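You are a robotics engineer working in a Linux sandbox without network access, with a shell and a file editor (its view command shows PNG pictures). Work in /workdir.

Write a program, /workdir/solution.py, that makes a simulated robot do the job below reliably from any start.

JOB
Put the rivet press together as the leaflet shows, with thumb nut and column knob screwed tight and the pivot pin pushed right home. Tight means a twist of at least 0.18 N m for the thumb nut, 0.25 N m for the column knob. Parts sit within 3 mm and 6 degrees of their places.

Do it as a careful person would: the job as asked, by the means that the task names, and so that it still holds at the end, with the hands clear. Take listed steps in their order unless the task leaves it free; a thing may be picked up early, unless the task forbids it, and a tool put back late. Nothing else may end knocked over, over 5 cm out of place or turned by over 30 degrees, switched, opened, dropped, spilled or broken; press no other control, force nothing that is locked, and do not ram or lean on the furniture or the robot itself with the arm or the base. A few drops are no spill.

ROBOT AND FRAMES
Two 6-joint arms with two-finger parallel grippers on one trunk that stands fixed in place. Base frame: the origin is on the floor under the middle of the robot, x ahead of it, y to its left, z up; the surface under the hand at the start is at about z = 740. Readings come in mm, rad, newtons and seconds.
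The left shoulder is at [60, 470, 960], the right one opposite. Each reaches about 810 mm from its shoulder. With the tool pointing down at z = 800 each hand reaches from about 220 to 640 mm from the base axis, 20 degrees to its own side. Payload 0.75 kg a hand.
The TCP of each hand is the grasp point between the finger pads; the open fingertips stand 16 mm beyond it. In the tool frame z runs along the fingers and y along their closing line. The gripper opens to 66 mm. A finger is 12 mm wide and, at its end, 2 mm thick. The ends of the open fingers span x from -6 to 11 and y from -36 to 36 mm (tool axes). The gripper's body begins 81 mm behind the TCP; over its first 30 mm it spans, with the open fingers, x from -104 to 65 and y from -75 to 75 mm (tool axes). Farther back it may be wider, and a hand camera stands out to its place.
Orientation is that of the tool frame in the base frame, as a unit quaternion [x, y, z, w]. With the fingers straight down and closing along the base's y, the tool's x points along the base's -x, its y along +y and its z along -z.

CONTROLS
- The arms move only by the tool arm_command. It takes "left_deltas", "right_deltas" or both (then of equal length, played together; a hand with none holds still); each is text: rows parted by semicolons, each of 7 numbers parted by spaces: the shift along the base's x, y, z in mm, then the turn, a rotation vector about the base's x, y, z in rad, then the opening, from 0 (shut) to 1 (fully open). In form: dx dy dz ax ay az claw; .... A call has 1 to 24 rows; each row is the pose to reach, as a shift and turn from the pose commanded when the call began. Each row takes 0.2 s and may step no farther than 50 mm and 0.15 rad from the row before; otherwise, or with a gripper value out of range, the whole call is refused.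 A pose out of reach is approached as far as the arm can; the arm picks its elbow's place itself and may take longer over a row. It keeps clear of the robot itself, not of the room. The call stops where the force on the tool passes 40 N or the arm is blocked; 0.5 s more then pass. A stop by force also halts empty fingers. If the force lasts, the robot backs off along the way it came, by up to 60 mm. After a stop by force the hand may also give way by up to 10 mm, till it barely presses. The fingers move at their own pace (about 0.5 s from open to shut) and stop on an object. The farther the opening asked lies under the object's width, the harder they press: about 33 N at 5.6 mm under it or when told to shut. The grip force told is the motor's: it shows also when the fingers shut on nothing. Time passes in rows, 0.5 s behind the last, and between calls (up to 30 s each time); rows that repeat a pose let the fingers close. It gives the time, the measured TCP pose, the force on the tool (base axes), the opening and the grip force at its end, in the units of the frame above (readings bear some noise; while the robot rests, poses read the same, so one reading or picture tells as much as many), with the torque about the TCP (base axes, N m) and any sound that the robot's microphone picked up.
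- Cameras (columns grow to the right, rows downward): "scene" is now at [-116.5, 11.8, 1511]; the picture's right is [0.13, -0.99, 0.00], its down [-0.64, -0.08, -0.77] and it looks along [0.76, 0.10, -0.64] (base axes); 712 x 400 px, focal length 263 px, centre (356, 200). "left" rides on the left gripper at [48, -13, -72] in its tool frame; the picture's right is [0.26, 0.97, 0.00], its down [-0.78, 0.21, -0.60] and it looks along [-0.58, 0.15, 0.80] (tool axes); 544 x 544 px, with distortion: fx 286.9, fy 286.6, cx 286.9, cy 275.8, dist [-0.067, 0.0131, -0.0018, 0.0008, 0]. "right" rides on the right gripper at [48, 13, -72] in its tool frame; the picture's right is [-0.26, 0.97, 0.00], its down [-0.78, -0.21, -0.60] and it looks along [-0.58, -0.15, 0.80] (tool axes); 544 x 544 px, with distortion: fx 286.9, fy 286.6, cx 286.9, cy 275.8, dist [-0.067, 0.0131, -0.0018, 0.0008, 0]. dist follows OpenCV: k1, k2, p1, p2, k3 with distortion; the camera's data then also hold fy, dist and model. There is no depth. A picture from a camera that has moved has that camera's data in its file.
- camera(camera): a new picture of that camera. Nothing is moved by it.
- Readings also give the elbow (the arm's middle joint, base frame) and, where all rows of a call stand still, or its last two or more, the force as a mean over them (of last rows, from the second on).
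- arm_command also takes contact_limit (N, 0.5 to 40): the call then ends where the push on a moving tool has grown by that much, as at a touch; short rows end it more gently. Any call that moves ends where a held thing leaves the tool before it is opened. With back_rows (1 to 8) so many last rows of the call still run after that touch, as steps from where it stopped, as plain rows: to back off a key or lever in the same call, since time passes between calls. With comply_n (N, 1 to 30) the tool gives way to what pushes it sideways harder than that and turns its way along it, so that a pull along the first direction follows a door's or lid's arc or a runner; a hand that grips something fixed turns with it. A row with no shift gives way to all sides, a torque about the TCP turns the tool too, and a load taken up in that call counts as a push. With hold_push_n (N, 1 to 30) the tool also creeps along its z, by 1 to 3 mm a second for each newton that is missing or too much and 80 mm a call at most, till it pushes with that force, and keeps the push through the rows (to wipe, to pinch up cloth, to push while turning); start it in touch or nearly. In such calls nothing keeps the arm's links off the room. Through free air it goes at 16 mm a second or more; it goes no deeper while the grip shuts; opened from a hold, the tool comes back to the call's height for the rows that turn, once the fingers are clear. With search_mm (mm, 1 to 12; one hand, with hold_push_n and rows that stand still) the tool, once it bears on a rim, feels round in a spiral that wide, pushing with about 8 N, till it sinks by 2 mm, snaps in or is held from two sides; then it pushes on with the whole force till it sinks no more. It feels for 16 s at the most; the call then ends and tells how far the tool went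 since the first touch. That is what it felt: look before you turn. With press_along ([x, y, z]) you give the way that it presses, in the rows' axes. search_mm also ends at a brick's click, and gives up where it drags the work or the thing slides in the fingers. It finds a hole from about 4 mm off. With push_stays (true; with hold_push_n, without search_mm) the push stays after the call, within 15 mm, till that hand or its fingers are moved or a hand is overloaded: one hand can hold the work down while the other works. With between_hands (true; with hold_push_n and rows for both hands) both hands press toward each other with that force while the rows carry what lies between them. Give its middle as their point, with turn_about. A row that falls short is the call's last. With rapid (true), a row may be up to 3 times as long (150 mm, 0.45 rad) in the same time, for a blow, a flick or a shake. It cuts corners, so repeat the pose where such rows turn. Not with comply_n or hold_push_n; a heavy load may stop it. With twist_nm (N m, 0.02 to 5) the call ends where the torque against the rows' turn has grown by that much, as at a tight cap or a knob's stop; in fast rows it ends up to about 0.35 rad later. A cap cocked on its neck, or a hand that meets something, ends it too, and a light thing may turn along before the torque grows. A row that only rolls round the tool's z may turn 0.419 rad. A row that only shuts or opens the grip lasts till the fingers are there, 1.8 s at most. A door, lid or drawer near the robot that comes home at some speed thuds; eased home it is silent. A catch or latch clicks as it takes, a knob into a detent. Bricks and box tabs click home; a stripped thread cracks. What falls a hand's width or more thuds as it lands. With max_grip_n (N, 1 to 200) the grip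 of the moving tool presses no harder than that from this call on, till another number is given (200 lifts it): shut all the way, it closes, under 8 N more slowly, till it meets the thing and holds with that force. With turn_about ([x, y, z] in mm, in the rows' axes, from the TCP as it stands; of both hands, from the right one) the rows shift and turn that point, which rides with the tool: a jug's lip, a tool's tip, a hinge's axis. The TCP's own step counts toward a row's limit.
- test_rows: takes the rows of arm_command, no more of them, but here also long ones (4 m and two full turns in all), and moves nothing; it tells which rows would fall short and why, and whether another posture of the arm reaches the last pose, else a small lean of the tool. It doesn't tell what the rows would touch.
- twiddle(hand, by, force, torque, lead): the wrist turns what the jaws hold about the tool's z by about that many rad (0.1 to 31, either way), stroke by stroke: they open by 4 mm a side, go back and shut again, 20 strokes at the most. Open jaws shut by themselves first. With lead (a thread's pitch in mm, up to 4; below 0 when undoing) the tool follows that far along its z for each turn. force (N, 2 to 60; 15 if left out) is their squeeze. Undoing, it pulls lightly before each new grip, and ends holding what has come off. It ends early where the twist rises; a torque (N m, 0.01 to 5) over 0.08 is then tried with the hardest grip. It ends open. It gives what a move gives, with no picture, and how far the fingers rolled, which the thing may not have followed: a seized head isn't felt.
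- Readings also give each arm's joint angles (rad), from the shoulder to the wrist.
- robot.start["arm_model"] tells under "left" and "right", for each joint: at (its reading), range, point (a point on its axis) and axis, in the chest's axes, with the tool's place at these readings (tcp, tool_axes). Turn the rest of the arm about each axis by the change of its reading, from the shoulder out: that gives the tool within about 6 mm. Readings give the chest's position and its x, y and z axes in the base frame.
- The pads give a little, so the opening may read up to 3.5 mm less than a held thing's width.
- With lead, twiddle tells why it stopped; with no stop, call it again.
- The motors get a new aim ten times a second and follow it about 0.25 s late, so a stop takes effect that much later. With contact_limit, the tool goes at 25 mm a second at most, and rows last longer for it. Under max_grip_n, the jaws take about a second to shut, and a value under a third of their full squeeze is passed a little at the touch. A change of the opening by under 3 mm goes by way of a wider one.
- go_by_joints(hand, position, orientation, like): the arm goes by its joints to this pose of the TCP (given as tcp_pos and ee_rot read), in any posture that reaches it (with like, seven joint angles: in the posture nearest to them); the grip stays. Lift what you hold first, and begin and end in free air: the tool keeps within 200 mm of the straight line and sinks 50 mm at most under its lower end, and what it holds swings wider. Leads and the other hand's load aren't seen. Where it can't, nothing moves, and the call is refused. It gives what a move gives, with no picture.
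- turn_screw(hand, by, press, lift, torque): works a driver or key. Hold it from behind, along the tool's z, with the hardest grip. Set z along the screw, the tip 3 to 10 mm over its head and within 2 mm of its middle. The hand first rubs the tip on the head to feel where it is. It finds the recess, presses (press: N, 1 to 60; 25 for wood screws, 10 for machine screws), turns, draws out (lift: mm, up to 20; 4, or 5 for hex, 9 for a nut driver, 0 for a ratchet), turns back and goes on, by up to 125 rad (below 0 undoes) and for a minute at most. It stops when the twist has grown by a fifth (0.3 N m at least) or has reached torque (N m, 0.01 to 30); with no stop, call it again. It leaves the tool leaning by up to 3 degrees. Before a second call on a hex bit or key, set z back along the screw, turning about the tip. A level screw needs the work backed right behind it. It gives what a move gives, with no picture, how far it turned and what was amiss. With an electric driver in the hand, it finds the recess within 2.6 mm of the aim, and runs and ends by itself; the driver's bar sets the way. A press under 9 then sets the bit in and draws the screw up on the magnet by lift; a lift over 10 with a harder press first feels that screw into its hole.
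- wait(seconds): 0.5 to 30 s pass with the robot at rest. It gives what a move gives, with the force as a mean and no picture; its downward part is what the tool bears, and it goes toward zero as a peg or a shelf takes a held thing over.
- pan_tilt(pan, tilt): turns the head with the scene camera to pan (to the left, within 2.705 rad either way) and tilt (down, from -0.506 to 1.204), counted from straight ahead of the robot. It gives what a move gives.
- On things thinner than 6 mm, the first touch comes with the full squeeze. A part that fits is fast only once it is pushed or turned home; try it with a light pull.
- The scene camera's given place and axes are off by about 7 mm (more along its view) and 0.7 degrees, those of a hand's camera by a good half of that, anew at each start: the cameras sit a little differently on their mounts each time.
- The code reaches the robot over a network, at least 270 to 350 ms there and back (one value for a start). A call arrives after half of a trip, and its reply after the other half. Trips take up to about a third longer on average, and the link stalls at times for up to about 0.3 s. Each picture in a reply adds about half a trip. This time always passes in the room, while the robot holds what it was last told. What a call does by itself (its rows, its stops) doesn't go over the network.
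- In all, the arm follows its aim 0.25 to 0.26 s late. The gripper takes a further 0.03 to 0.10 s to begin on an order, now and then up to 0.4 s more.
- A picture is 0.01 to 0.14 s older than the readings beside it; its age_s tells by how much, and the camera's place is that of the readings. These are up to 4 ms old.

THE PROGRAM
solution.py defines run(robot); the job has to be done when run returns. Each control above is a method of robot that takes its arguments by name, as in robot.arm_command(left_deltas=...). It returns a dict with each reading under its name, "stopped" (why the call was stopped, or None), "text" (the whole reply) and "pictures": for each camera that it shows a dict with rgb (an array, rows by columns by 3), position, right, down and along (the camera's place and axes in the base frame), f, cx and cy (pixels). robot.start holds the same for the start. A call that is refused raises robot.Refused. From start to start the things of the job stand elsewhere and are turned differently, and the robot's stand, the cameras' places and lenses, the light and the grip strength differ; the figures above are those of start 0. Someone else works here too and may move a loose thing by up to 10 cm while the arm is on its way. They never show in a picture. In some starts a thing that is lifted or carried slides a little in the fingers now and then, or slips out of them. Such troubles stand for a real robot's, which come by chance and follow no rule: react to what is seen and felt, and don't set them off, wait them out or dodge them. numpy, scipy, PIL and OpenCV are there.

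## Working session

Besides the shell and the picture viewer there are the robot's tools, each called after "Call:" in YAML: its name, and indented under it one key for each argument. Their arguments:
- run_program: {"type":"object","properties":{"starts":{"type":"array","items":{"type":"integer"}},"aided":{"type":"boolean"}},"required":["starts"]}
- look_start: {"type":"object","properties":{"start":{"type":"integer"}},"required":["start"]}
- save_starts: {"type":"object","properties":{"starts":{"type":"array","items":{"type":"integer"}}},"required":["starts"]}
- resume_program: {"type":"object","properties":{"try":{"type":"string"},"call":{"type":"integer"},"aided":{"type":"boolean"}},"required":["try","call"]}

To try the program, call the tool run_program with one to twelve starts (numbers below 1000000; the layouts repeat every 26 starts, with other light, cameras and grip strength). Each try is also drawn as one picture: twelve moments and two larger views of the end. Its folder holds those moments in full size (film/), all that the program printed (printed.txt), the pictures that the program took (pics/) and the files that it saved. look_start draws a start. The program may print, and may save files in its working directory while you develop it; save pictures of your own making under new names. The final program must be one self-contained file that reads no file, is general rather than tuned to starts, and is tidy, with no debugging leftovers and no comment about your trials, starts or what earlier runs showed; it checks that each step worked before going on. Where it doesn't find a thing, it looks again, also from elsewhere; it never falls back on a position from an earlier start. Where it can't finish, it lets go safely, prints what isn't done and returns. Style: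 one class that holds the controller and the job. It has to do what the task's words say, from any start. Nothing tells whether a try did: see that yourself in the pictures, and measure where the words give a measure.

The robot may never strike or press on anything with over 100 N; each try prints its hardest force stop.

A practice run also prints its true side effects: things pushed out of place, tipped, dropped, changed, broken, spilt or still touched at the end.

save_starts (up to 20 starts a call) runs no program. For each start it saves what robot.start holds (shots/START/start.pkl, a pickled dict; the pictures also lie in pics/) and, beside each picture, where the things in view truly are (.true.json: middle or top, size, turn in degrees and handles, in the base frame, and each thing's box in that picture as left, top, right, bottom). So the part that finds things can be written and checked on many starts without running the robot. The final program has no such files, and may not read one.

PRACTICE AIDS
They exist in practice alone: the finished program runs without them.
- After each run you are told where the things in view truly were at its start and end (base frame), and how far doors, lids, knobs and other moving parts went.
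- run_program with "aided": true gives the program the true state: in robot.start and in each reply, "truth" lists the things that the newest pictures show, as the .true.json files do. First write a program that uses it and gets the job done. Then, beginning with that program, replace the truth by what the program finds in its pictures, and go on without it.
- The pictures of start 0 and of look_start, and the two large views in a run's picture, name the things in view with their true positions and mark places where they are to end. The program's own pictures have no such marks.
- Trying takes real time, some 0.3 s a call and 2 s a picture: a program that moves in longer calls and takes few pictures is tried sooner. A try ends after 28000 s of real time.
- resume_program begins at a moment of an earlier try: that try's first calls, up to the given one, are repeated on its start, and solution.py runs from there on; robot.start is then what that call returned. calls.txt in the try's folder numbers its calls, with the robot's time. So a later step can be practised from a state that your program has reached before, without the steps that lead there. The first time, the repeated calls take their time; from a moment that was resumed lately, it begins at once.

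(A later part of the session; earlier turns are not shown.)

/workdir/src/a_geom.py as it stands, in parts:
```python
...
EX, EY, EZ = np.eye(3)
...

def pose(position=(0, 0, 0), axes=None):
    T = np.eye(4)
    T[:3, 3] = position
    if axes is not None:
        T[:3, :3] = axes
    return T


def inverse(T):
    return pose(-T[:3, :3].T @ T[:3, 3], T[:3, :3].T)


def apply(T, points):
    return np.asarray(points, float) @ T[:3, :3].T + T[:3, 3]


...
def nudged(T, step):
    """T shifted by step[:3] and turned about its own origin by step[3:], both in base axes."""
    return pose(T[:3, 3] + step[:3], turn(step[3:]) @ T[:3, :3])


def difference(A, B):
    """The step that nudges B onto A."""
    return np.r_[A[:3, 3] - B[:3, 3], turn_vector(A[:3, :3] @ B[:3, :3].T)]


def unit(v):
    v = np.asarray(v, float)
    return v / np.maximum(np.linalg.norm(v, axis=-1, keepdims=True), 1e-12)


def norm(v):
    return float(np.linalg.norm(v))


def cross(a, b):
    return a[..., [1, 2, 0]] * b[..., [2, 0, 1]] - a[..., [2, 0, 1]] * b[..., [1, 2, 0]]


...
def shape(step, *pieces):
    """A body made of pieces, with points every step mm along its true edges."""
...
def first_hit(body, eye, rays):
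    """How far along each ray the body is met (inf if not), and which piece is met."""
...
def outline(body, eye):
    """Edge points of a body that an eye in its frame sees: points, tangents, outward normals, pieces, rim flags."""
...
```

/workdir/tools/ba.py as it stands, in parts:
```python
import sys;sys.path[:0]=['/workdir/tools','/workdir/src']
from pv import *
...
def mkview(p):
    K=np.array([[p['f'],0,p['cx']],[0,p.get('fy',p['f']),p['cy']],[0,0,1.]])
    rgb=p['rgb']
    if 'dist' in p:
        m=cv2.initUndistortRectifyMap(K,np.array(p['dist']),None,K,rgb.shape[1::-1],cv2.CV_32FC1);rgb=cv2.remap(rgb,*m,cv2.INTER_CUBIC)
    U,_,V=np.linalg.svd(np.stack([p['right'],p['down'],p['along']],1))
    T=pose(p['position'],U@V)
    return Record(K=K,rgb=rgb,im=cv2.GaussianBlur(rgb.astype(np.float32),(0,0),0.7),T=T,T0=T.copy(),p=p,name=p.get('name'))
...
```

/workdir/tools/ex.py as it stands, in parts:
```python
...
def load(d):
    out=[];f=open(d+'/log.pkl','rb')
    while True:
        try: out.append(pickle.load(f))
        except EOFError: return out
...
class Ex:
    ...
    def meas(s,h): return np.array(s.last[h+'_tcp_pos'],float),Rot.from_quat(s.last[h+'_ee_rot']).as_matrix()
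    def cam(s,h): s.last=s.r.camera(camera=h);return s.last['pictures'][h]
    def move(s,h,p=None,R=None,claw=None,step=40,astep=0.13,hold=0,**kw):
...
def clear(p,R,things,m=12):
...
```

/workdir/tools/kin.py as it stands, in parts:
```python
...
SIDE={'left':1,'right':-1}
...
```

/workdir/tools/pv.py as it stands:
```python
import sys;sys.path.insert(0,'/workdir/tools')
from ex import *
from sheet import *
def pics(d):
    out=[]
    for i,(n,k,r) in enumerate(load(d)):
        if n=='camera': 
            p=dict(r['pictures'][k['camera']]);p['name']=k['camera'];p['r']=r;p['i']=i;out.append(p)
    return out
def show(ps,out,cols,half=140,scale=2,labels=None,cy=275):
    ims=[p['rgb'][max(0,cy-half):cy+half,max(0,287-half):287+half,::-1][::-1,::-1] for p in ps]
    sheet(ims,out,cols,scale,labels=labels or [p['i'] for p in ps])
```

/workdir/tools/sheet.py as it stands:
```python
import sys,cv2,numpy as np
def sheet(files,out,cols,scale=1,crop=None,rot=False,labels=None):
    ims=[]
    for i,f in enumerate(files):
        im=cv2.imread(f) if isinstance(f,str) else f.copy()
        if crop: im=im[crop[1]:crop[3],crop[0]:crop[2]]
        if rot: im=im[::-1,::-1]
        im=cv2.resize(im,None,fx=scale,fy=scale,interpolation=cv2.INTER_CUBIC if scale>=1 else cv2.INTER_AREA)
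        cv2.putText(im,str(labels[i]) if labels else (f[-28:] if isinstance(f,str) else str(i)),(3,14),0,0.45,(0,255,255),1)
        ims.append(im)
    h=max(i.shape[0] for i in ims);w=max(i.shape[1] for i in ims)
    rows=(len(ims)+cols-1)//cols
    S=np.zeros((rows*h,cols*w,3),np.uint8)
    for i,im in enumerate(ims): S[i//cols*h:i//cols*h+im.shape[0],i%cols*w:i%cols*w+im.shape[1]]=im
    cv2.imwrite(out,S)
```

View /workdir/v/a.png

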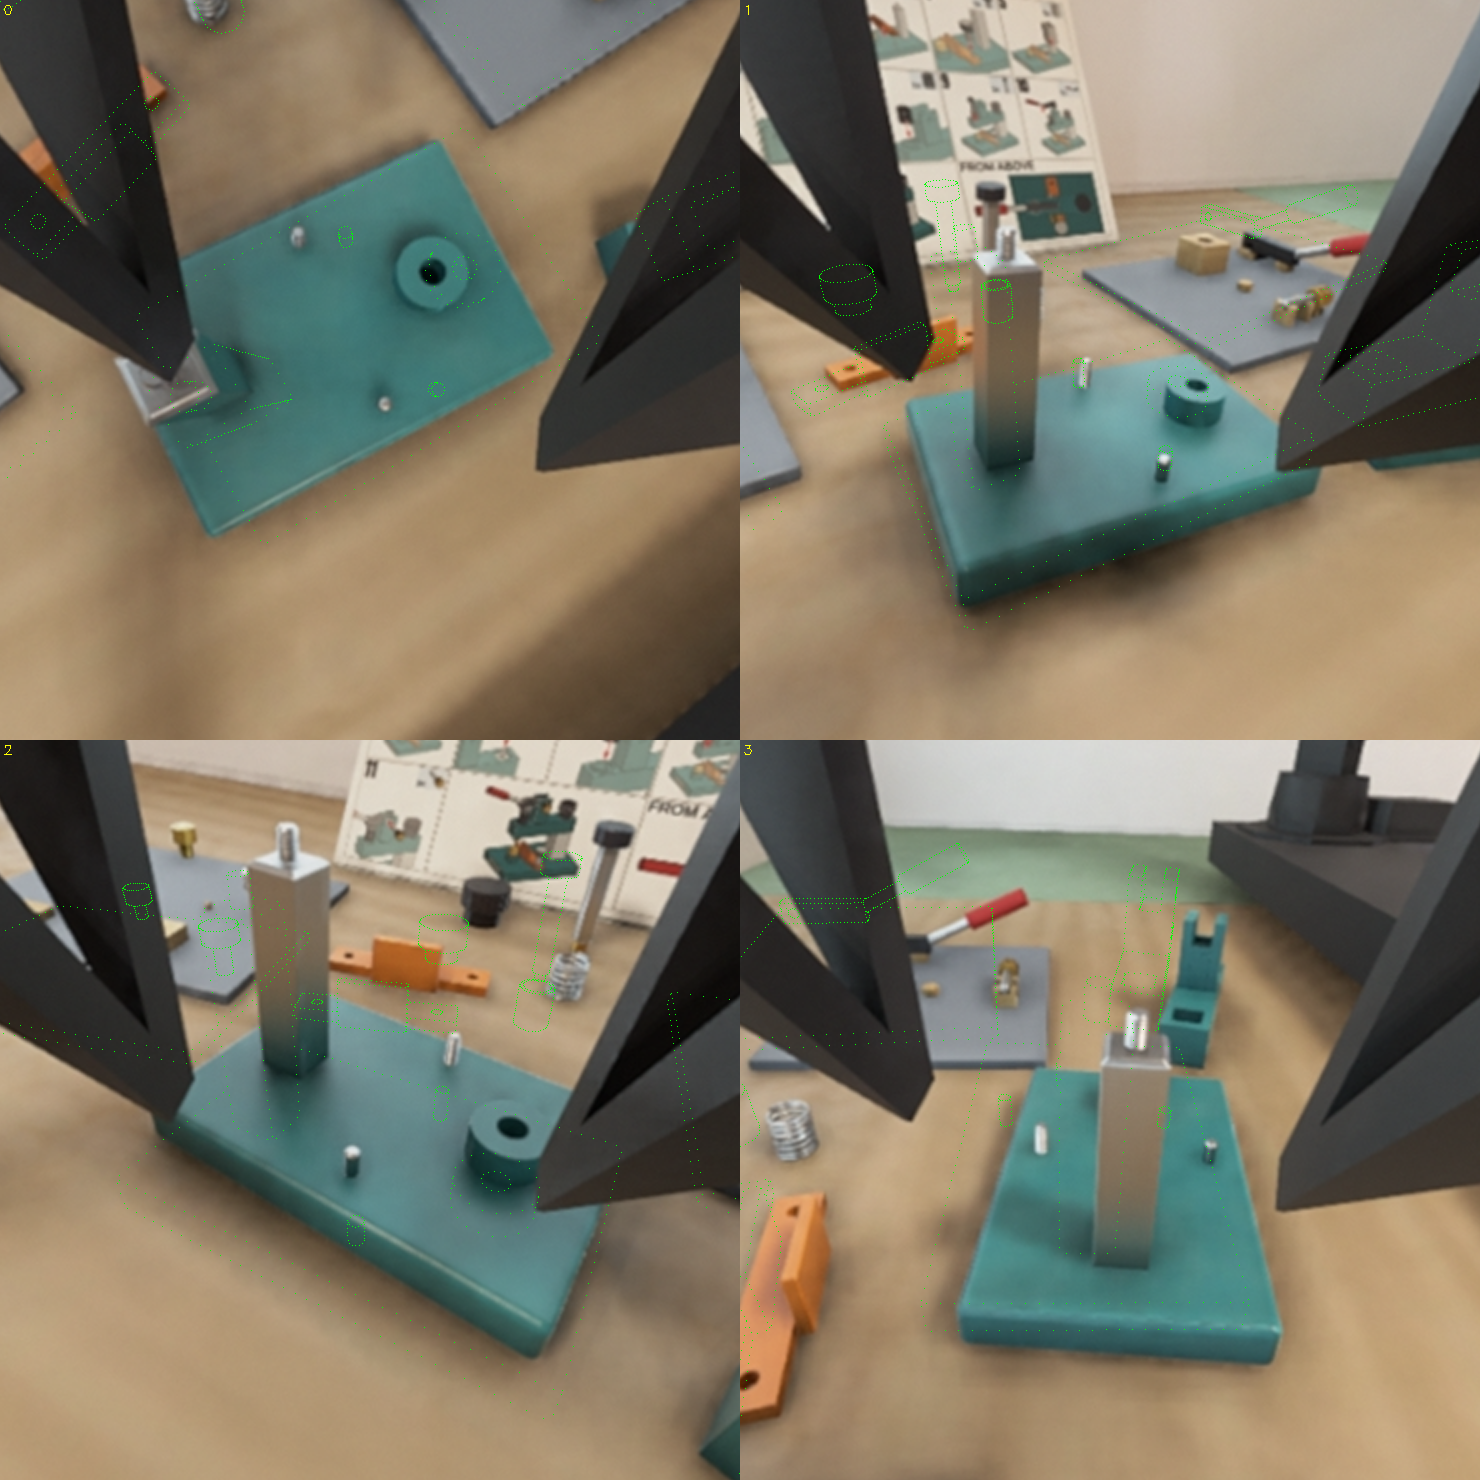

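```bash
cd /workdir; python3 - <<'E'
s=open('tools/pv.py').read()
s=s.replace("""    for i,(n,k,r) in enumerate(load(d)):
""","""    for i,(n,k,r) in enumerate(load(d)):
        if 'left_tcp_pos' in r: last=r
""").replace("p['r']=r;","p['r']={**last,**r};")
open('tools/pv.py','w').write(s)
s=open('tools/ex.py').read()
s=s.replace("s.last=s.r.camera(camera=h);","s.last={**s.last,**s.r.camera(camera=h)};")
open('tools/ex.py','w').write(s)
E
python3 -c "
import sys;sys.path[:0]=['tools','src']
from ba import *
P=pics('runs/008_start20')
print([p['r'][p['name']+'_finger_gap'] for p in P[:10]])
sheet([P[i]['rgb'][:,:,::-1] for i in (0,2,4,5)]+[P[i]['rgb'][::-1,::-1,::-1] for i in (10,11,12,13)],'v/a.png',4,0.9)
"
```

```text
[65.7, 49.9, 33.2, 16.2, 0.0, 65.9, 50.2, 33.1, 16.8, 0.2]
```

View /workdir/v/a.png

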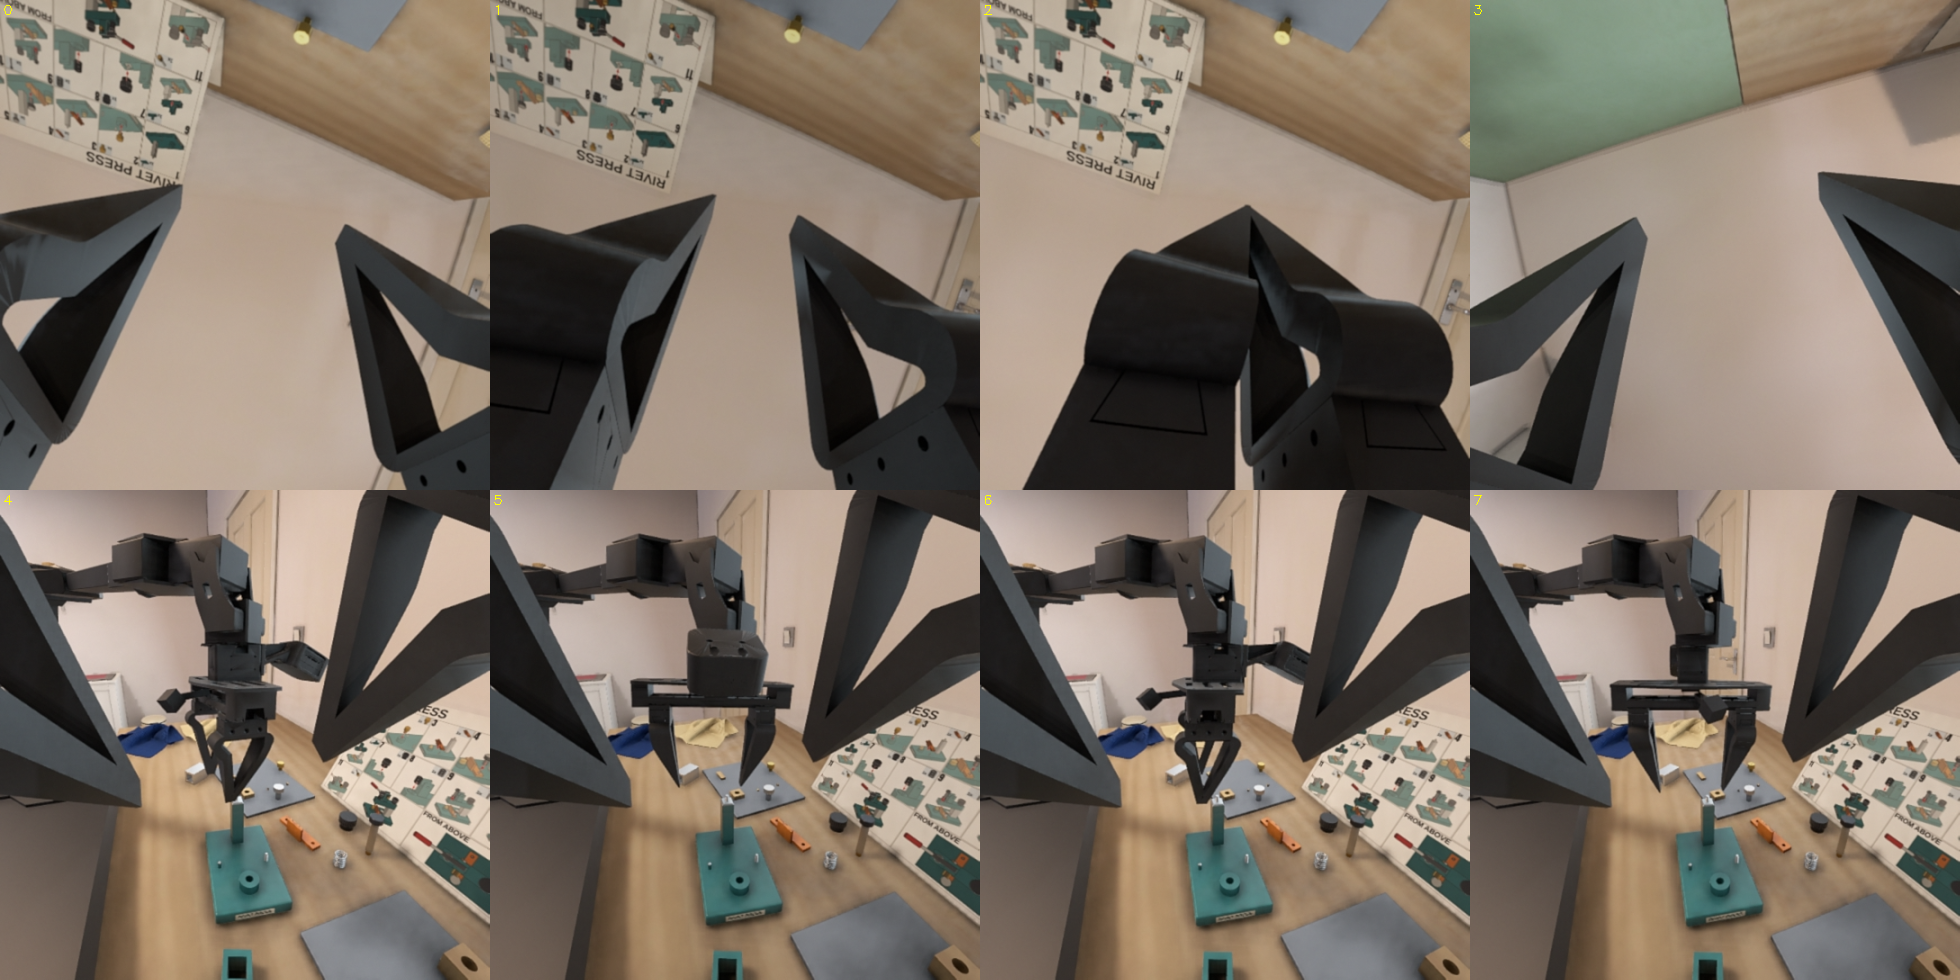

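```bash
cd /workdir; cat > /tmp/t.py <<'E'
import sys;sys.path[:0]=['/workdir/tools','/workdir/src']
from ba import *
P=pics('runs/008_start20');V=[mkview(p) for p in P[:14]]
def tool(p,h): return pose(p['r'][h+'_tcp_pos'],Rotation.from_quat(p['r'][h+'_ee_rot']).as_matrix())
np.set_printoptions(precision=4)
for h in SIDE:
    M=[inverse(tool(p,h))@mkview(p).T for p in P if p['name']==h]
    print(h,np.median(M,0)[:3])
def gridim(v,x0,y0,w,h,s):
    im=v.rgb[y0:y0+h,x0:x0+w,::-1].astype(float);im=(255*(im/255)**.6).astype(np.uint8)
    im=cv2.resize(im,None,fx=s,fy=s,interpolation=cv2.INTER_CUBIC)
    for x in range(-(-x0//20)*20,x0+w,20):
        cv2.putText(im,str(x),(int((x-x0+.5)*s)-12,im.shape[0]-4),0,.35,(0,0,255),1)
        for y in range(-(-y0//20)*20,y0+h,20):
            cv2.circle(im,(int((x-x0+.5)*s),int((y-y0+.5)*s)),1,(0,0,255),-1);cv2.putText(im,str(y),(0,int((y-y0+.5)*s)+4),0,.35,(0,0,255),1)
    return im
sheet([gridim(V[i],0,180,544,364,1.8) for i in (0,2,3,5)],'v/a.png',2)
E
python3 /tmp/t.py
```

```text
left [[  0.2553  -0.7762  -0.5764  48.2519]
 [  0.9668   0.2049   0.1526 -13.1644]
 [ -0.0002  -0.5962   0.8029 -72.2014]]
right [[ -0.2561  -0.7755  -0.5772  48.2604]
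 [  0.9667  -0.2056  -0.1531  12.3422]
 [  0.0001  -0.597    0.8022 -71.5461]]
```

View /workdir/v/a.png

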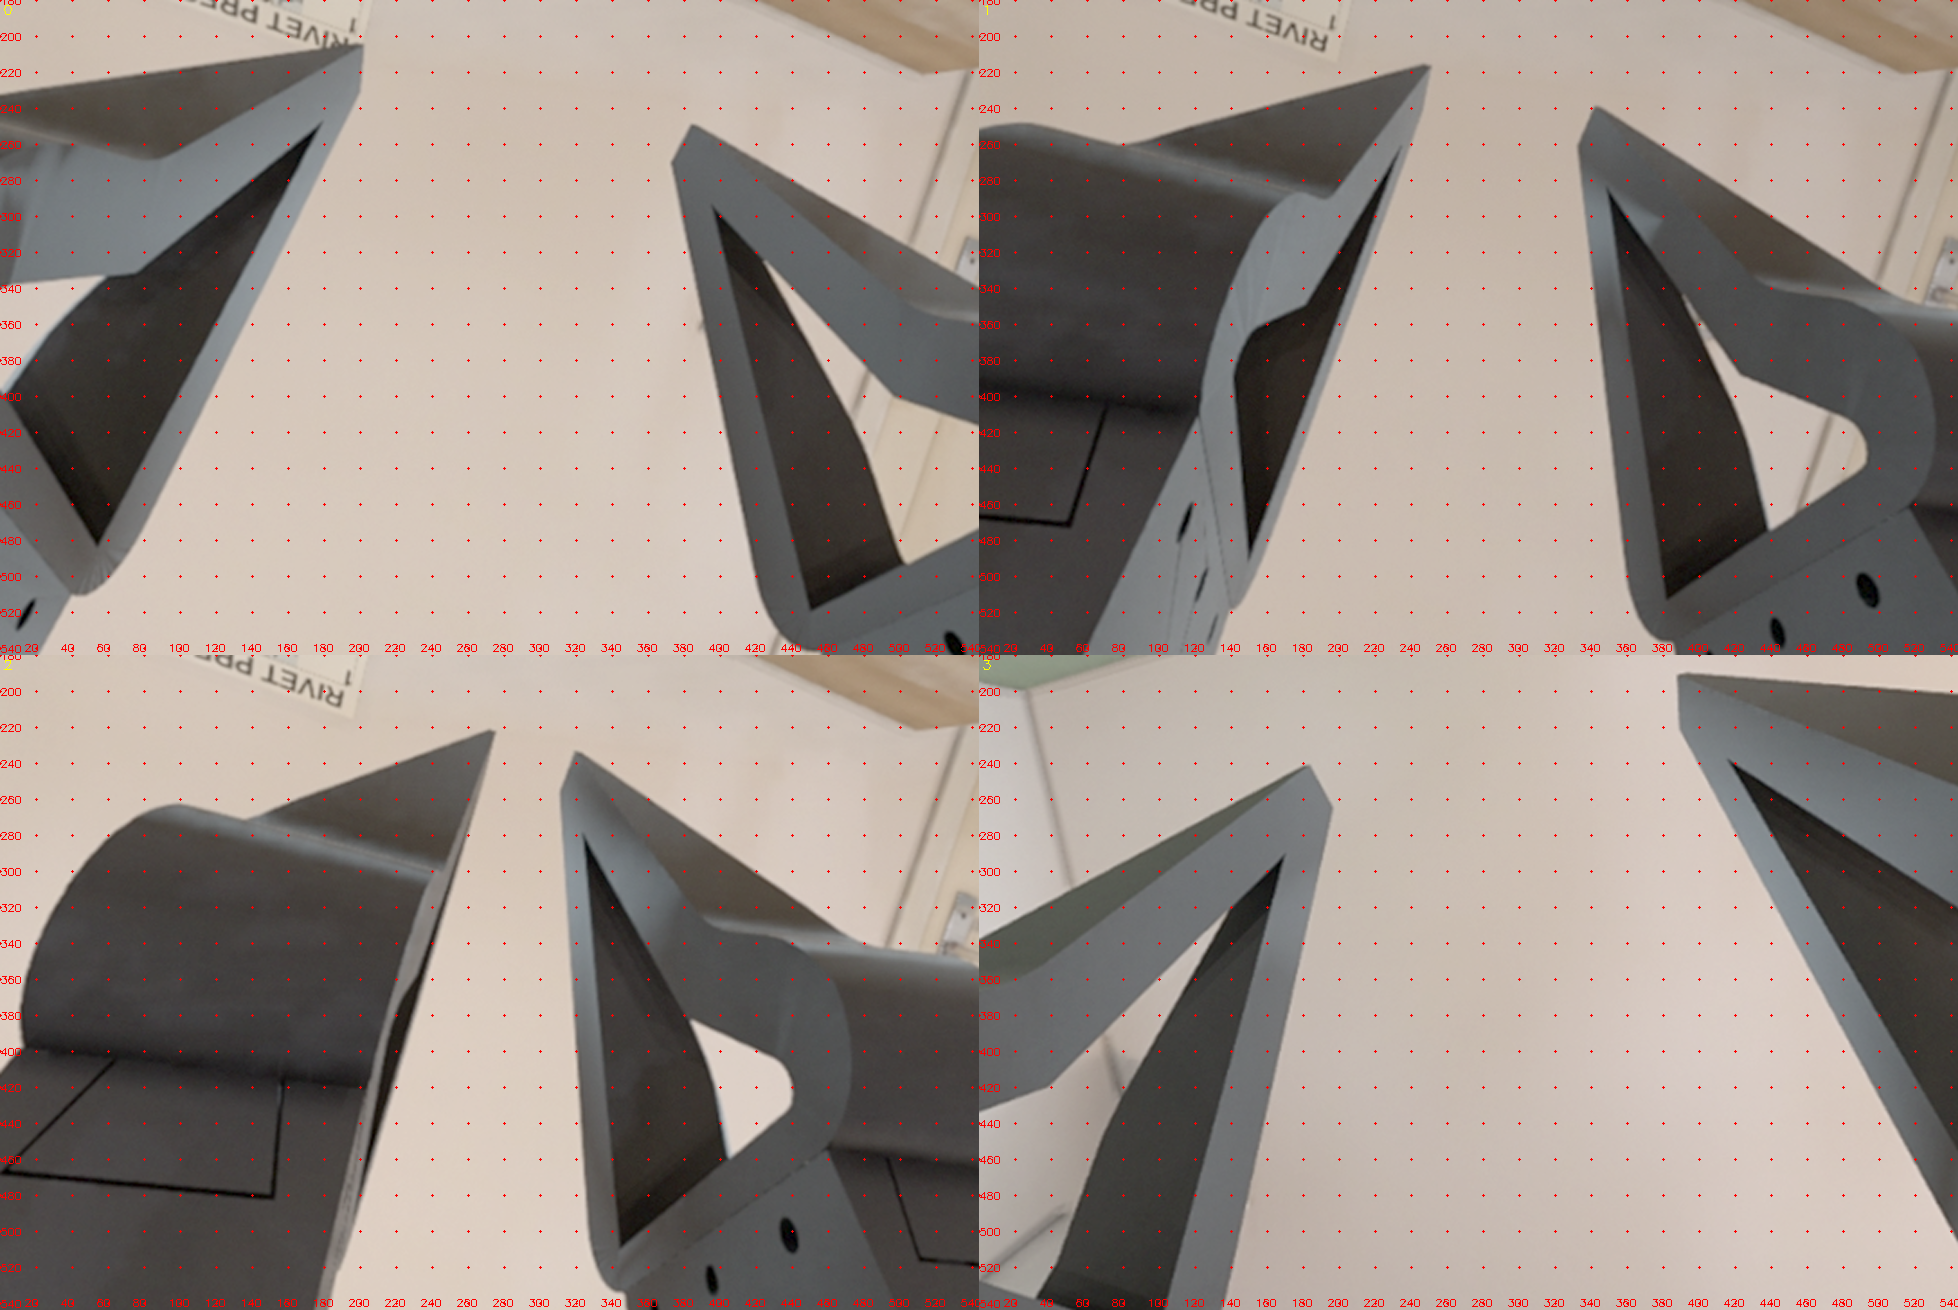

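```bash
cd /workdir; cat > /tmp/t.py <<'E'
import sys;sys.path[:0]=['/workdir/tools','/workdir/src']
from ba import *
K=np.array([[286.9,0,286.9],[0,286.6,275.8],[0,0,1]])
U,_,W=np.linalg.svd(np.array([[.2557,-.776,-.5768],[.9668,.2052,.1528],[0,-.5966,.8025]]));M=pose((48.2,-12.75,-71.9),U@W)
g=[65.7,33.2,16.2]
F={'tipnear':([(201,205),(251,216),(275,222)],[(385,249),(343,239),(320,233)]),
'tipfar':([(200,230),None,None],[(373,270),(333,261),(311,256)]),
'apex':([(179,247),(235,260),None],[(395,293),(349,282),(325,277)]),
'winfar':([(55,482),(151,490),None],[(450,519),(382,513),(345,509)]),
'farend':([(75,478),None,None],[(420,504),(360,503),(327,500)]),
'knee':([(88,268),(195,290),(245,300)],[(503,350),(432,336),(398,331)]),
'winknee':([(76,332),(182,349),None],[(497,399),(423,387),(384,381)]),
'backknee':([None,(80,261),(136,271)],[None,(503,348),(467,338)]),
'base':([None,(122,411),(205,419)],[None,(517,461),(461,453)]),
'basefar':([(38,511),(140,517),None],[None,(385,537),(347,533)]),
}
def pr(T,X):
    c=apply(inverse(T),X);return c[:2]/c[2]*[286.9,286.6]+[286.9,275.8]
def res(x):
    T=nudged(M,x[:6]*[1,1,1,.01,.01,.01]);r=[x[:6]/[.1,2,.1,.5,.05,.5]]
    for k,(n,o) in enumerate(F.items()):
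        X=x[6+3*k:9+3*k]
        for s,l in zip((-1,1),o):
            for gg,u in zip(g,l):
                if u: r.append(pr(T,(X+[0,gg/2,0])*[1,s,1])-u)
    return np.concatenate(r)
s=least_squares(res,np.r_[np.zeros(6),np.tile([0,2,-10],len(F))],loss='soft_l1');print(s.x[:6],np.abs(s.fun).mean())
for k,n in enumerate(F): print(n,s.x[6+3*k:9+3*k])
T=nudged(M,s.x[:6]*[1,1,1,.01,.01,.01])
def ony(u,y):
    d=T[:3,:3]@np.linalg.inv(K)@[*u,1];return T[:3,3]+d*(y-T[1,3])/d[1]
print('bulge',[ony(u,8.1+4) for u in ((440,342),(465,362),(474,400),(470,430))])
for yy in (22,25,28): print(yy,[ony(u,-8.1-yy) for u in ((100,262),(50,290),(20,340),(12,397))])
E
python3 /tmp/t.py;  python3 -c "
import sys;sys.path[:0]=['tools','src']
from ba import *
P=pics('runs/008_start20')
sheet([(255*(mkview(P[i]).rgb[::-1,::-1,::-1][130:360,150:390]/255.)**.6).astype(np.uint8) for i in (11,12,13)],'v/a.png',3,2.7)
"
```

```text
[ 0.   -2.74  0.   -0.07 -0.   -0.31] 0.6852087818487473
tipnear [ 5.22 -0.09 16.92]
tipfar [-4.18 -0.45 16.45]
apex [-1.22  1.71  0.11]
winfar [-19.48   6.64 -53.25]
farend [-30.13   7.29 -48.97]
knee [ 14.63   5.93 -34.64]
winknee [  7.06   5.8  -40.97]
backknee [ 13.11  25.38 -31.35]
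base [ 15.55   7.94 -56.2 ]
basefar [-21.23   7.33 -56.73]
bulge [array([ 24.49,  12.1 , -46.39]), array([ 26.29,  12.1 , -50.88]), array([ 24.75,  12.1 , -54.76]), array([ 22.32,  12.1 , -56.87])]
22 [array([ 26.86, -30.1 , -46.81]), array([ 29.07, -30.1 , -54.03]), array([ 27.45, -30.1 , -57.87]), array([ 23.56, -30.1 , -60.12])]
25 [array([ 22.47, -33.1 , -41.66]), array([ 25.14, -33.1 , -50.36]), array([ 23.18, -33.1 , -54.99]), array([ 18.5, -33.1, -57.7])]
28 [array([ 18.09, -36.1 , -36.51]), array([ 21.2 , -36.1 , -46.69]), array([ 18.92, -36.1 , -52.11]), array([ 13.44, -36.1 , -55.28])]
```

View /workdir/v/a.png

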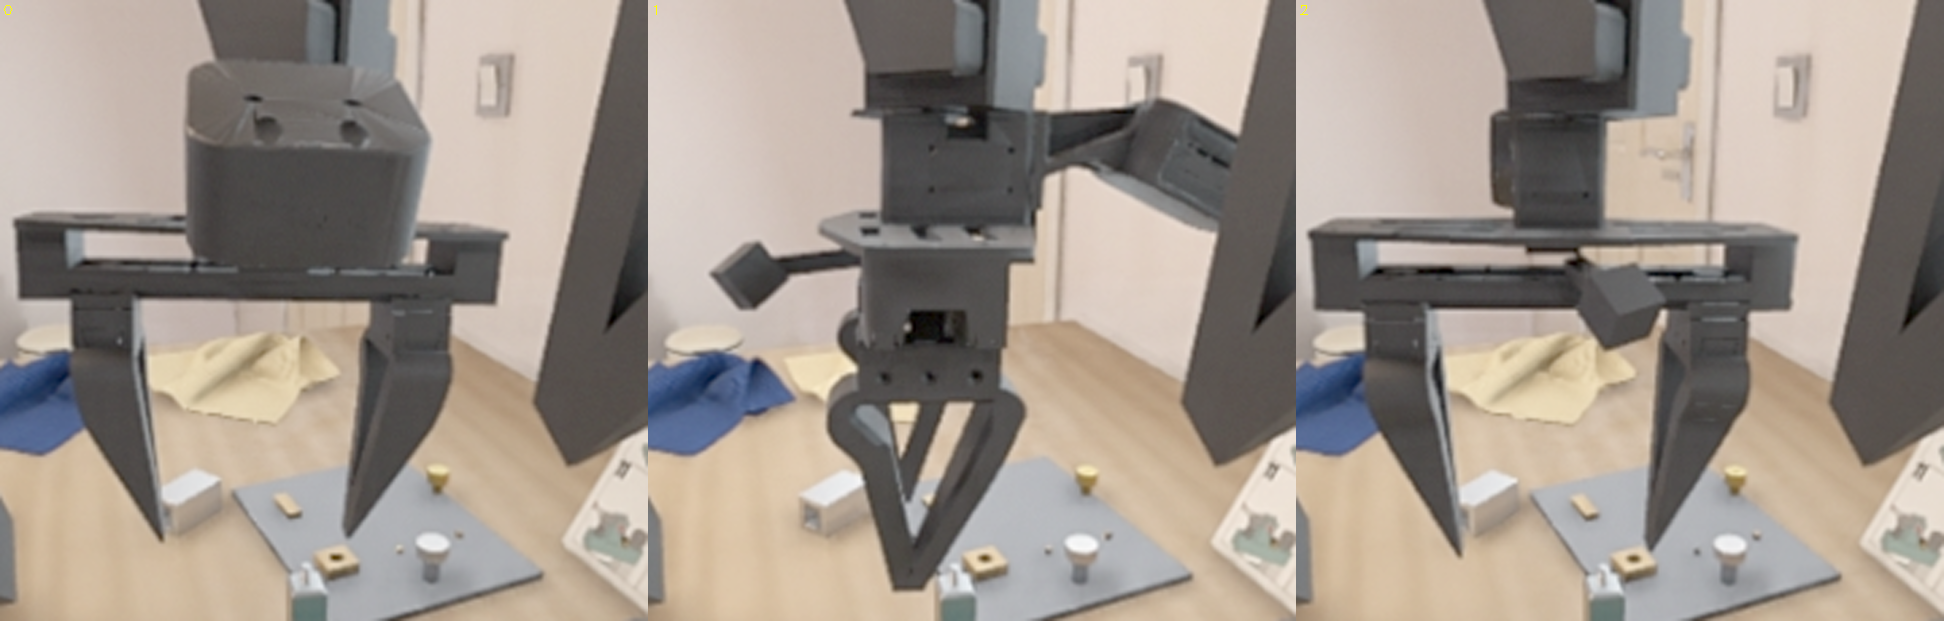

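```bash
cd /workdir
cat > src/b_see.py <<'E'
from a_geom import *


# ---------------------------------------------------------------- pictures

def develop(picture):
    """Undistorts a picture and prepares its colours and edges for measuring."""
    K = np.array([[picture["f"], 0, picture["cx"]], [0, picture.get("fy", picture["f"]), picture["cy"]], [0, 0, 1.0]])
    rgb = np.ascontiguousarray(picture["rgb"])
    if "dist" in picture:
        maps = cv2.initUndistortRectifyMap(K, np.array(picture["dist"], float), None, K, rgb.shape[1::-1],
                                           cv2.CV_32FC1)
        rgb = cv2.remap(rgb, *maps, cv2.INTER_CUBIC, borderMode=cv2.BORDER_REPLICATE)
    smooth = cv2.GaussianBlur(rgb.astype(np.float32), (0, 0), 0.7)
    light = cv2.GaussianBlur(smooth.mean(2), (0, 0), 2.0)[..., None] + 40
    gx, gy = (cv2.Scharr(smooth, -1, *order, scale=1 / 32) / np.sqrt(light * 140) * 140 for order in ((1, 0), (0, 1)))
    tensor = np.dstack([(gx * gx).sum(2), (gx * gy).sum(2), (gy * gy).sum(2)])
    U, _, V = np.linalg.svd(np.stack([picture["right"], picture["down"], picture["along"]], 1))
    told = pose(picture["position"], U @ V)
    return Record(rgb=rgb, smooth=smooth, tensor=tensor, f=np.diag(K)[:2].copy(), centre=K[:2, 2].copy(), told=told,
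                  T=told, clear=np.ones(rgb.shape[:2], bool), maps={})


def project(view, points):
    local = (points - view.T[:3, 3]) @ view.T[:3, :3]
    return local[..., :2] / np.maximum(local[..., 2:], 1) * view.f + view.centre, local[..., 2]


def rays_of(view, pixels):
    flat = (np.asarray(pixels, float) - view.centre) / view.f
    return np.concatenate([flat, np.ones_like(flat[..., :1])], -1) @ view.T[:3, :3].T


def in_sight(view, pixels, depth):
    height, width = view.clear.shape
    u, v = np.rint(pixels[..., 0]).astype(int), np.rint(pixels[..., 1]).astype(int)
    inside = (u > 2) & (u < width - 3) & (v > 2) & (v < height - 3) & (depth > 20)
    return inside & view.clear[np.clip(v, 0, height - 1), np.clip(u, 0, width - 1)]


def sample(image, pixels):
    return cv2.remap(image, pixels.astype(np.float32), None, cv2.INTER_LINEAR, borderMode=cv2.BORDER_REPLICATE)


def crosswise(tensor, nx, ny):
    """Strength of the edges whose normal is (nx, ny)."""
    across = tensor[..., 0] * nx * nx + 2 * tensor[..., 1] * nx * ny + tensor[..., 2] * ny * ny
    along = tensor[..., 0] + tensor[..., 2] - across
    return np.sqrt(np.maximum(across - 2 * along, 0))


def trace(view, points, tangents):
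    """Pixels of edge points, the edge normals there, and how far each moves along that normal per mm."""
    pixels, depth = project(view, points)
    step = project(view, points + 0.1 * tangents)[0] - pixels
    normal = unit(np.stack([step[:, 1], -step[:, 0]], 1))
    scaled = normal * view.f
    slope = np.c_[scaled, -((pixels - view.centre) * normal).sum(1)] / np.maximum(depth, 1)[:, None]
    return pixels, depth, normal, slope @ view.T[:3, :3].T


def edge_offsets(view, pixels, normal, spread):
    """How far along its normal the picture's edge lies from each pixel, and how much that can be trusted."""
    reach = np.ceil(2.5 * spread + 1)
    s = np.arange(-reach, reach + 0.1, 0.5 if spread < 2 else 1.0)
    side = np.stack([normal[:, 1], -normal[:, 0]], 1)[:, None]
    line = pixels[:, None] + s[None, :, None] * normal[:, None]
    tensor = (sample(view.tensor, line + side) + sample(view.tensor, line) + sample(view.tensor, line - side)) / 3
    g = crosswise(tensor, normal[:, :1], normal[:, 1:])
    before, here, after = g[:, :-2], g[:, 1:-1], g[:, 2:]
    peak = (here >= before) & (here > after)
    where = s[1:-1] + (s[1] - s[0]) * 0.5 * (after - before) / np.maximum(2 * here - before - after, 1e-6) * peak
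    weight = peak * here ** 2 / (here ** 2 + 36) * np.exp(-0.5 * (where / spread) ** 2)
    total = weight.sum(1)
    return (weight * where).sum(1) / np.maximum(total, 1e-9), np.minimum(total, 1)


def edge_maps(view, blur):
    """For each of 12 edge directions, how near an edge of that direction each pixel is (0 to 1)."""
    if blur not in view.maps:
        maps = []
        size = 2 * int(blur) + 1
        for a in np.arange(12) * np.pi / 12:
            g = crosswise(view.tensor, np.float32(np.cos(a)), np.float32(np.sin(a))) ** 2
            g = g / (g + 36) * view.clear
            if size > 1:
                g = cv2.dilate(g, cv2.getStructuringElement(cv2.MORPH_ELLIPSE, (size, size)))
            maps.append((255 * cv2.GaussianBlur(g, (0, 0), 0.5 + 0.5 * blur)).astype(np.uint8))
        view.maps[blur] = np.array(maps)
    return view.maps[blur]


def direction_bins(normal):
    return np.rint(np.arctan2(normal[:, 1], normal[:, 0]) / np.pi * 12).astype(int) % 12


def hidden_by(body, T, eye, points, slack=1.5):
    """Which points the body at T hides from the eye."""
    rays = points - eye
    length = np.linalg.norm(rays, axis=1)
    to_body = apply(T, body.middle) - eye
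    along = rays @ to_body / length
    near = (to_body @ to_body - along ** 2 < body.radius ** 2) & (along - body.radius < length)
    hidden = np.zeros(len(points), bool)
    if near.any():
        depth = first_hit(body, apply(inverse(T), eye), rays[near] @ T[:3, :3])[0]
        hidden[near] = depth < 1 - slack / length[near]
    return hidden


def visible_edges(view, body, T, others=()):
    """The body's edge points (in its own frame) that the view shows, given other (body, pose) pairs."""
    eye = view.T[:3, 3]
    points, tangents, out, owner, rim = outline(body, apply(inverse(T), eye))
    world = apply(T, points)
    keep = in_sight(view, *project(view, world))
    for other, place in others:
        if keep.any():
            keep[keep] = ~hidden_by(other, place, eye, world[keep])
    return Record(points=points[keep], tangents=tangents[keep], out=out[keep], owner=owner[keep], rim=rim[keep],
                  share=keep.mean() if len(keep) else 0.0)


# ---------------------------------------------------------------- fingers

# Straight edges of a finger: tool x, distance behind the closed jaw's plane, tool z.
FINGER_LINES = np.array([[(5.2, 0.0, 16.8), (-4.2, 0.0, 16.6)], [(-4.2, 0.0, 16.6), (-30.1, 7.3, -49.0)],
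                         [(5.2, 1.0, 16.9), (13.1, 25.4, -31.4)], [(-1.2, 1.7, 0.1), (-19.5, 6.6, -53.3)]])
FINGER_HULLS = [np.array(h, float) for h in (
    [(5.2, 0, 17), (-4.2, 0, 17), (5.2, 1.5, 17), (-30, 7, -49), (-28, 7, -56), (15, 6, -35), (13, 26, -31),
     (15, 8, -57)],
    [(15, 6, -35), (13, 26, -31), (24, 6, -46), (26, 7, -52), (22, 7, -58), (22, 28, -44), (24, 28, -51),
     (20, 28, -57)],
    [(17, 7, -55), (-22, 7, -55), (17, 7, -80), (-22, 7, -80), (17, 28, -55), (17, 28, -80)])]


def on_fingers(points, gap):
    """The same points on both fingers, in the tool frame."""
    one = points + EY * gap / 2
    return one, one * (1, -1, 1)


def mask_fingers(view, tool, gap, margin=3):
    covered = np.zeros(view.clear.shape, np.uint8)
    for hull in FINGER_HULLS:
        for points in on_fingers(hull, gap):
            pixels = np.clip(project(view, apply(tool, points))[0], -3000, 3000)
            cv2.fillConvexPoly(covered, cv2.convexHull(np.rint(pixels).astype(np.int32)), 1)
    view.clear = cv2.dilate(covered, np.ones((2 * margin + 1,) * 2, np.uint8)) == 0
E
cat > /tmp/t.py <<'E'
import sys;sys.path[:0]=['/workdir/tools','/workdir/src']
from ba import *
from b_see import *
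import b_see
U,_,W=np.linalg.svd(np.array([[.2557,-.776,-.5768],[.9668,.2052,.1528],[0,-.5966,.8025]]));ML=pose((48.2,-12.75,-71.9),U@W)
MR=np.diag([1,-1,1,1.])@ML@np.diag([-1,1,1,1.]);M={'left':ML,'right':MR}
def fingerfit(views,h,lines,T=None,spreads=(12,8,5,3,2,1,1,.7)):
    T=M[h] if T is None else T
    t=np.linspace(.06,.94,30)[:,None]
    for sp in spreads:
      for it in range(2):
        A=np.diag([1/2.5**2]*3+[1/.005**2]*3);b=A@difference(M[h],T);R=[]
        for v,gap in views:
            v.T=T
            for li,(a,c) in enumerate(lines):
                tt=t if li else t[::4]
                for side,X in zip((1,-1),on_fingers(a+(c-a)*tt,gap)):
                    px,z,n,g=trace(v,X,np.tile(unit(X[-1]-X[0]),(len(X),1)));k=in_sight(v,px,z)
                    if not k.any(): continue
                    r,w=edge_offsets(v,px[k],n[k],sp);J=-np.c_[g[k],cross(X[k]-T[:3,3],g[k])];w=w/sp**2*.3
                    A+=J.T@(J*w[:,None]);b+=J.T@(w*r);R.append((li,tt[k,0],g[k]*[1,side,1],r,w*sp**2/.3,J))
        T=nudged(T,np.linalg.solve(A,b))
    return T,R
if __name__=='__main__':
  G=[]
  for s in range(26):
    d=pickle.load(open(f'shots/{s}/start.pkl','rb'))
    for h in SIDE: G.append((h,[(develop(d['pictures'][h]),d[h+'_finger_gap'])]))
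  P=pics('runs/008_start20')
  G+=[(h,[(develop(p),p['r'][h+'_finger_gap']) for p in P[k:k+4]]) for h,k in(('left',0),('right',5))]
  lines=FINGER_LINES.copy();Ts=[None]*len(G)
  for it in range(5):
    A=np.eye(24)/9;b=np.zeros(24);D=[];Q=[]
    for i,(h,vs) in enumerate(G):
        Ts[i],R=fingerfit(vs,h,lines,Ts[i],(12,8,5,3,2,1,1) if it<2 else (2,1));D.append(difference(Ts[i],M[h]))
        JJ=[];rr=[];ww=[]
        for li,t,g,r,w,J in R:
            L=np.zeros((len(t),24));L[:,6*li:6*li+3]=g*(1-t[:,None]);L[:,6*li+3:6*li+6]=g*t[:,None];JJ.append(np.c_[J,L]);rr.append(r);ww.append(w)
        J=np.vstack(JJ);r=np.concatenate(rr);w=np.concatenate(ww);Q.append(w.mean())
        if Q[-1]<.45 and it>0: continue
        H=J.T@(J*w[:,None]);g=J.T@(w*r);Pm=np.diag([1/2.5**2]*3+[1/.005**2]*3);H[:6,:6]+=Pm;g[:6]-=Pm@D[-1]
        S=H[6:,:6]@np.linalg.inv(H[:6,:6]);A+=H[6:,6:]-S@H[:6,6:];b+=g[6:]-S@g[:6]
    lines=lines+np.linalg.solve(A,b).reshape(4,2,3);D=np.array(D)*[1,1,1,57.3,57.3,57.3]
    print(it,np.sort(Q)[[0,1,2,5,25]],D.mean(0),D.std(0))
  print(lines.round(2).tolist());print(D[:52:2][:8]);print(D[40],D[52],D[41],D[53])
E
cp /tmp/t.py tools/fingerfit.py; python3 tools/fingerfit.py
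```

```text
0 [0.21 0.31 0.33 0.4  0.77] [-2.57 -0.17 -1.5  -0.03  0.2  -0.  ] [2.56 1.91 3.81 0.17 0.16 0.2 ]
1 [0.53 0.59 0.6  0.63 0.91] [-0.78 -0.18  0.67 -0.04 -0.   -0.06] [2.89 2.32 3.98 0.17 0.16 0.3 ]
2 [0.51 0.57 0.58 0.64 0.92] [-0.06 -0.19  0.04 -0.04  0.   -0.06] [2.88 2.34 3.99 0.17 0.16 0.28]
3 [0.5  0.57 0.58 0.65 0.92] [ 0.   -0.2   0.01 -0.04 -0.   -0.07] [2.88 2.36 4.02 0.17 0.16 0.28]
4 [0.5  0.57 0.58 0.65 0.92] [ 0.01 -0.22 -0.   -0.04  0.   -0.07] [2.88 2.37 4.04 0.17 0.16 0.27]
[[[5.22, -0.14, 16.54], [-4.19, 0.1, 16.88]], [[-2.2, 0.01, 15.83], [-26.07, 6.58, -50.63]], [[7.57, 1.84, 17.77], [17.62, 23.07, -31.78]], [[1.57, 1.93, -0.84], [-17.36, 7.04, -54.0]]]
[[ 0.05 -3.49  1.36  0.17  0.13  0.13]
 [-3.65  3.31  0.52  0.14 -0.1  -0.34]
 [-3.16 -1.48  2.11 -0.33  0.18  0.12]
 [ 3.21 -0.76 -2.93  0.21  0.02 -0.14]
 [-1.08 -0.94  2.07  0.14 -0.09 -0.03]
 [ 1.87 -2.55 -9.44 -0.17  0.27  0.1 ]
 [ 4.37 -3.73 -2.86 -0.1  -0.22 -0.03]
 [-0.27  1.05  3.74 -0.15 -0.   -0.33]]
[ 3.   -2.44 -1.53  0.06  0.24  0.02] [ 2.95 -2.39 -1.71  0.09  0.39  0.04] [-3.49 -0.45  5.79  0.14  0.08 -0.12] [-3.5  -0.41  5.66  0.15  0.16 -0.11]
```

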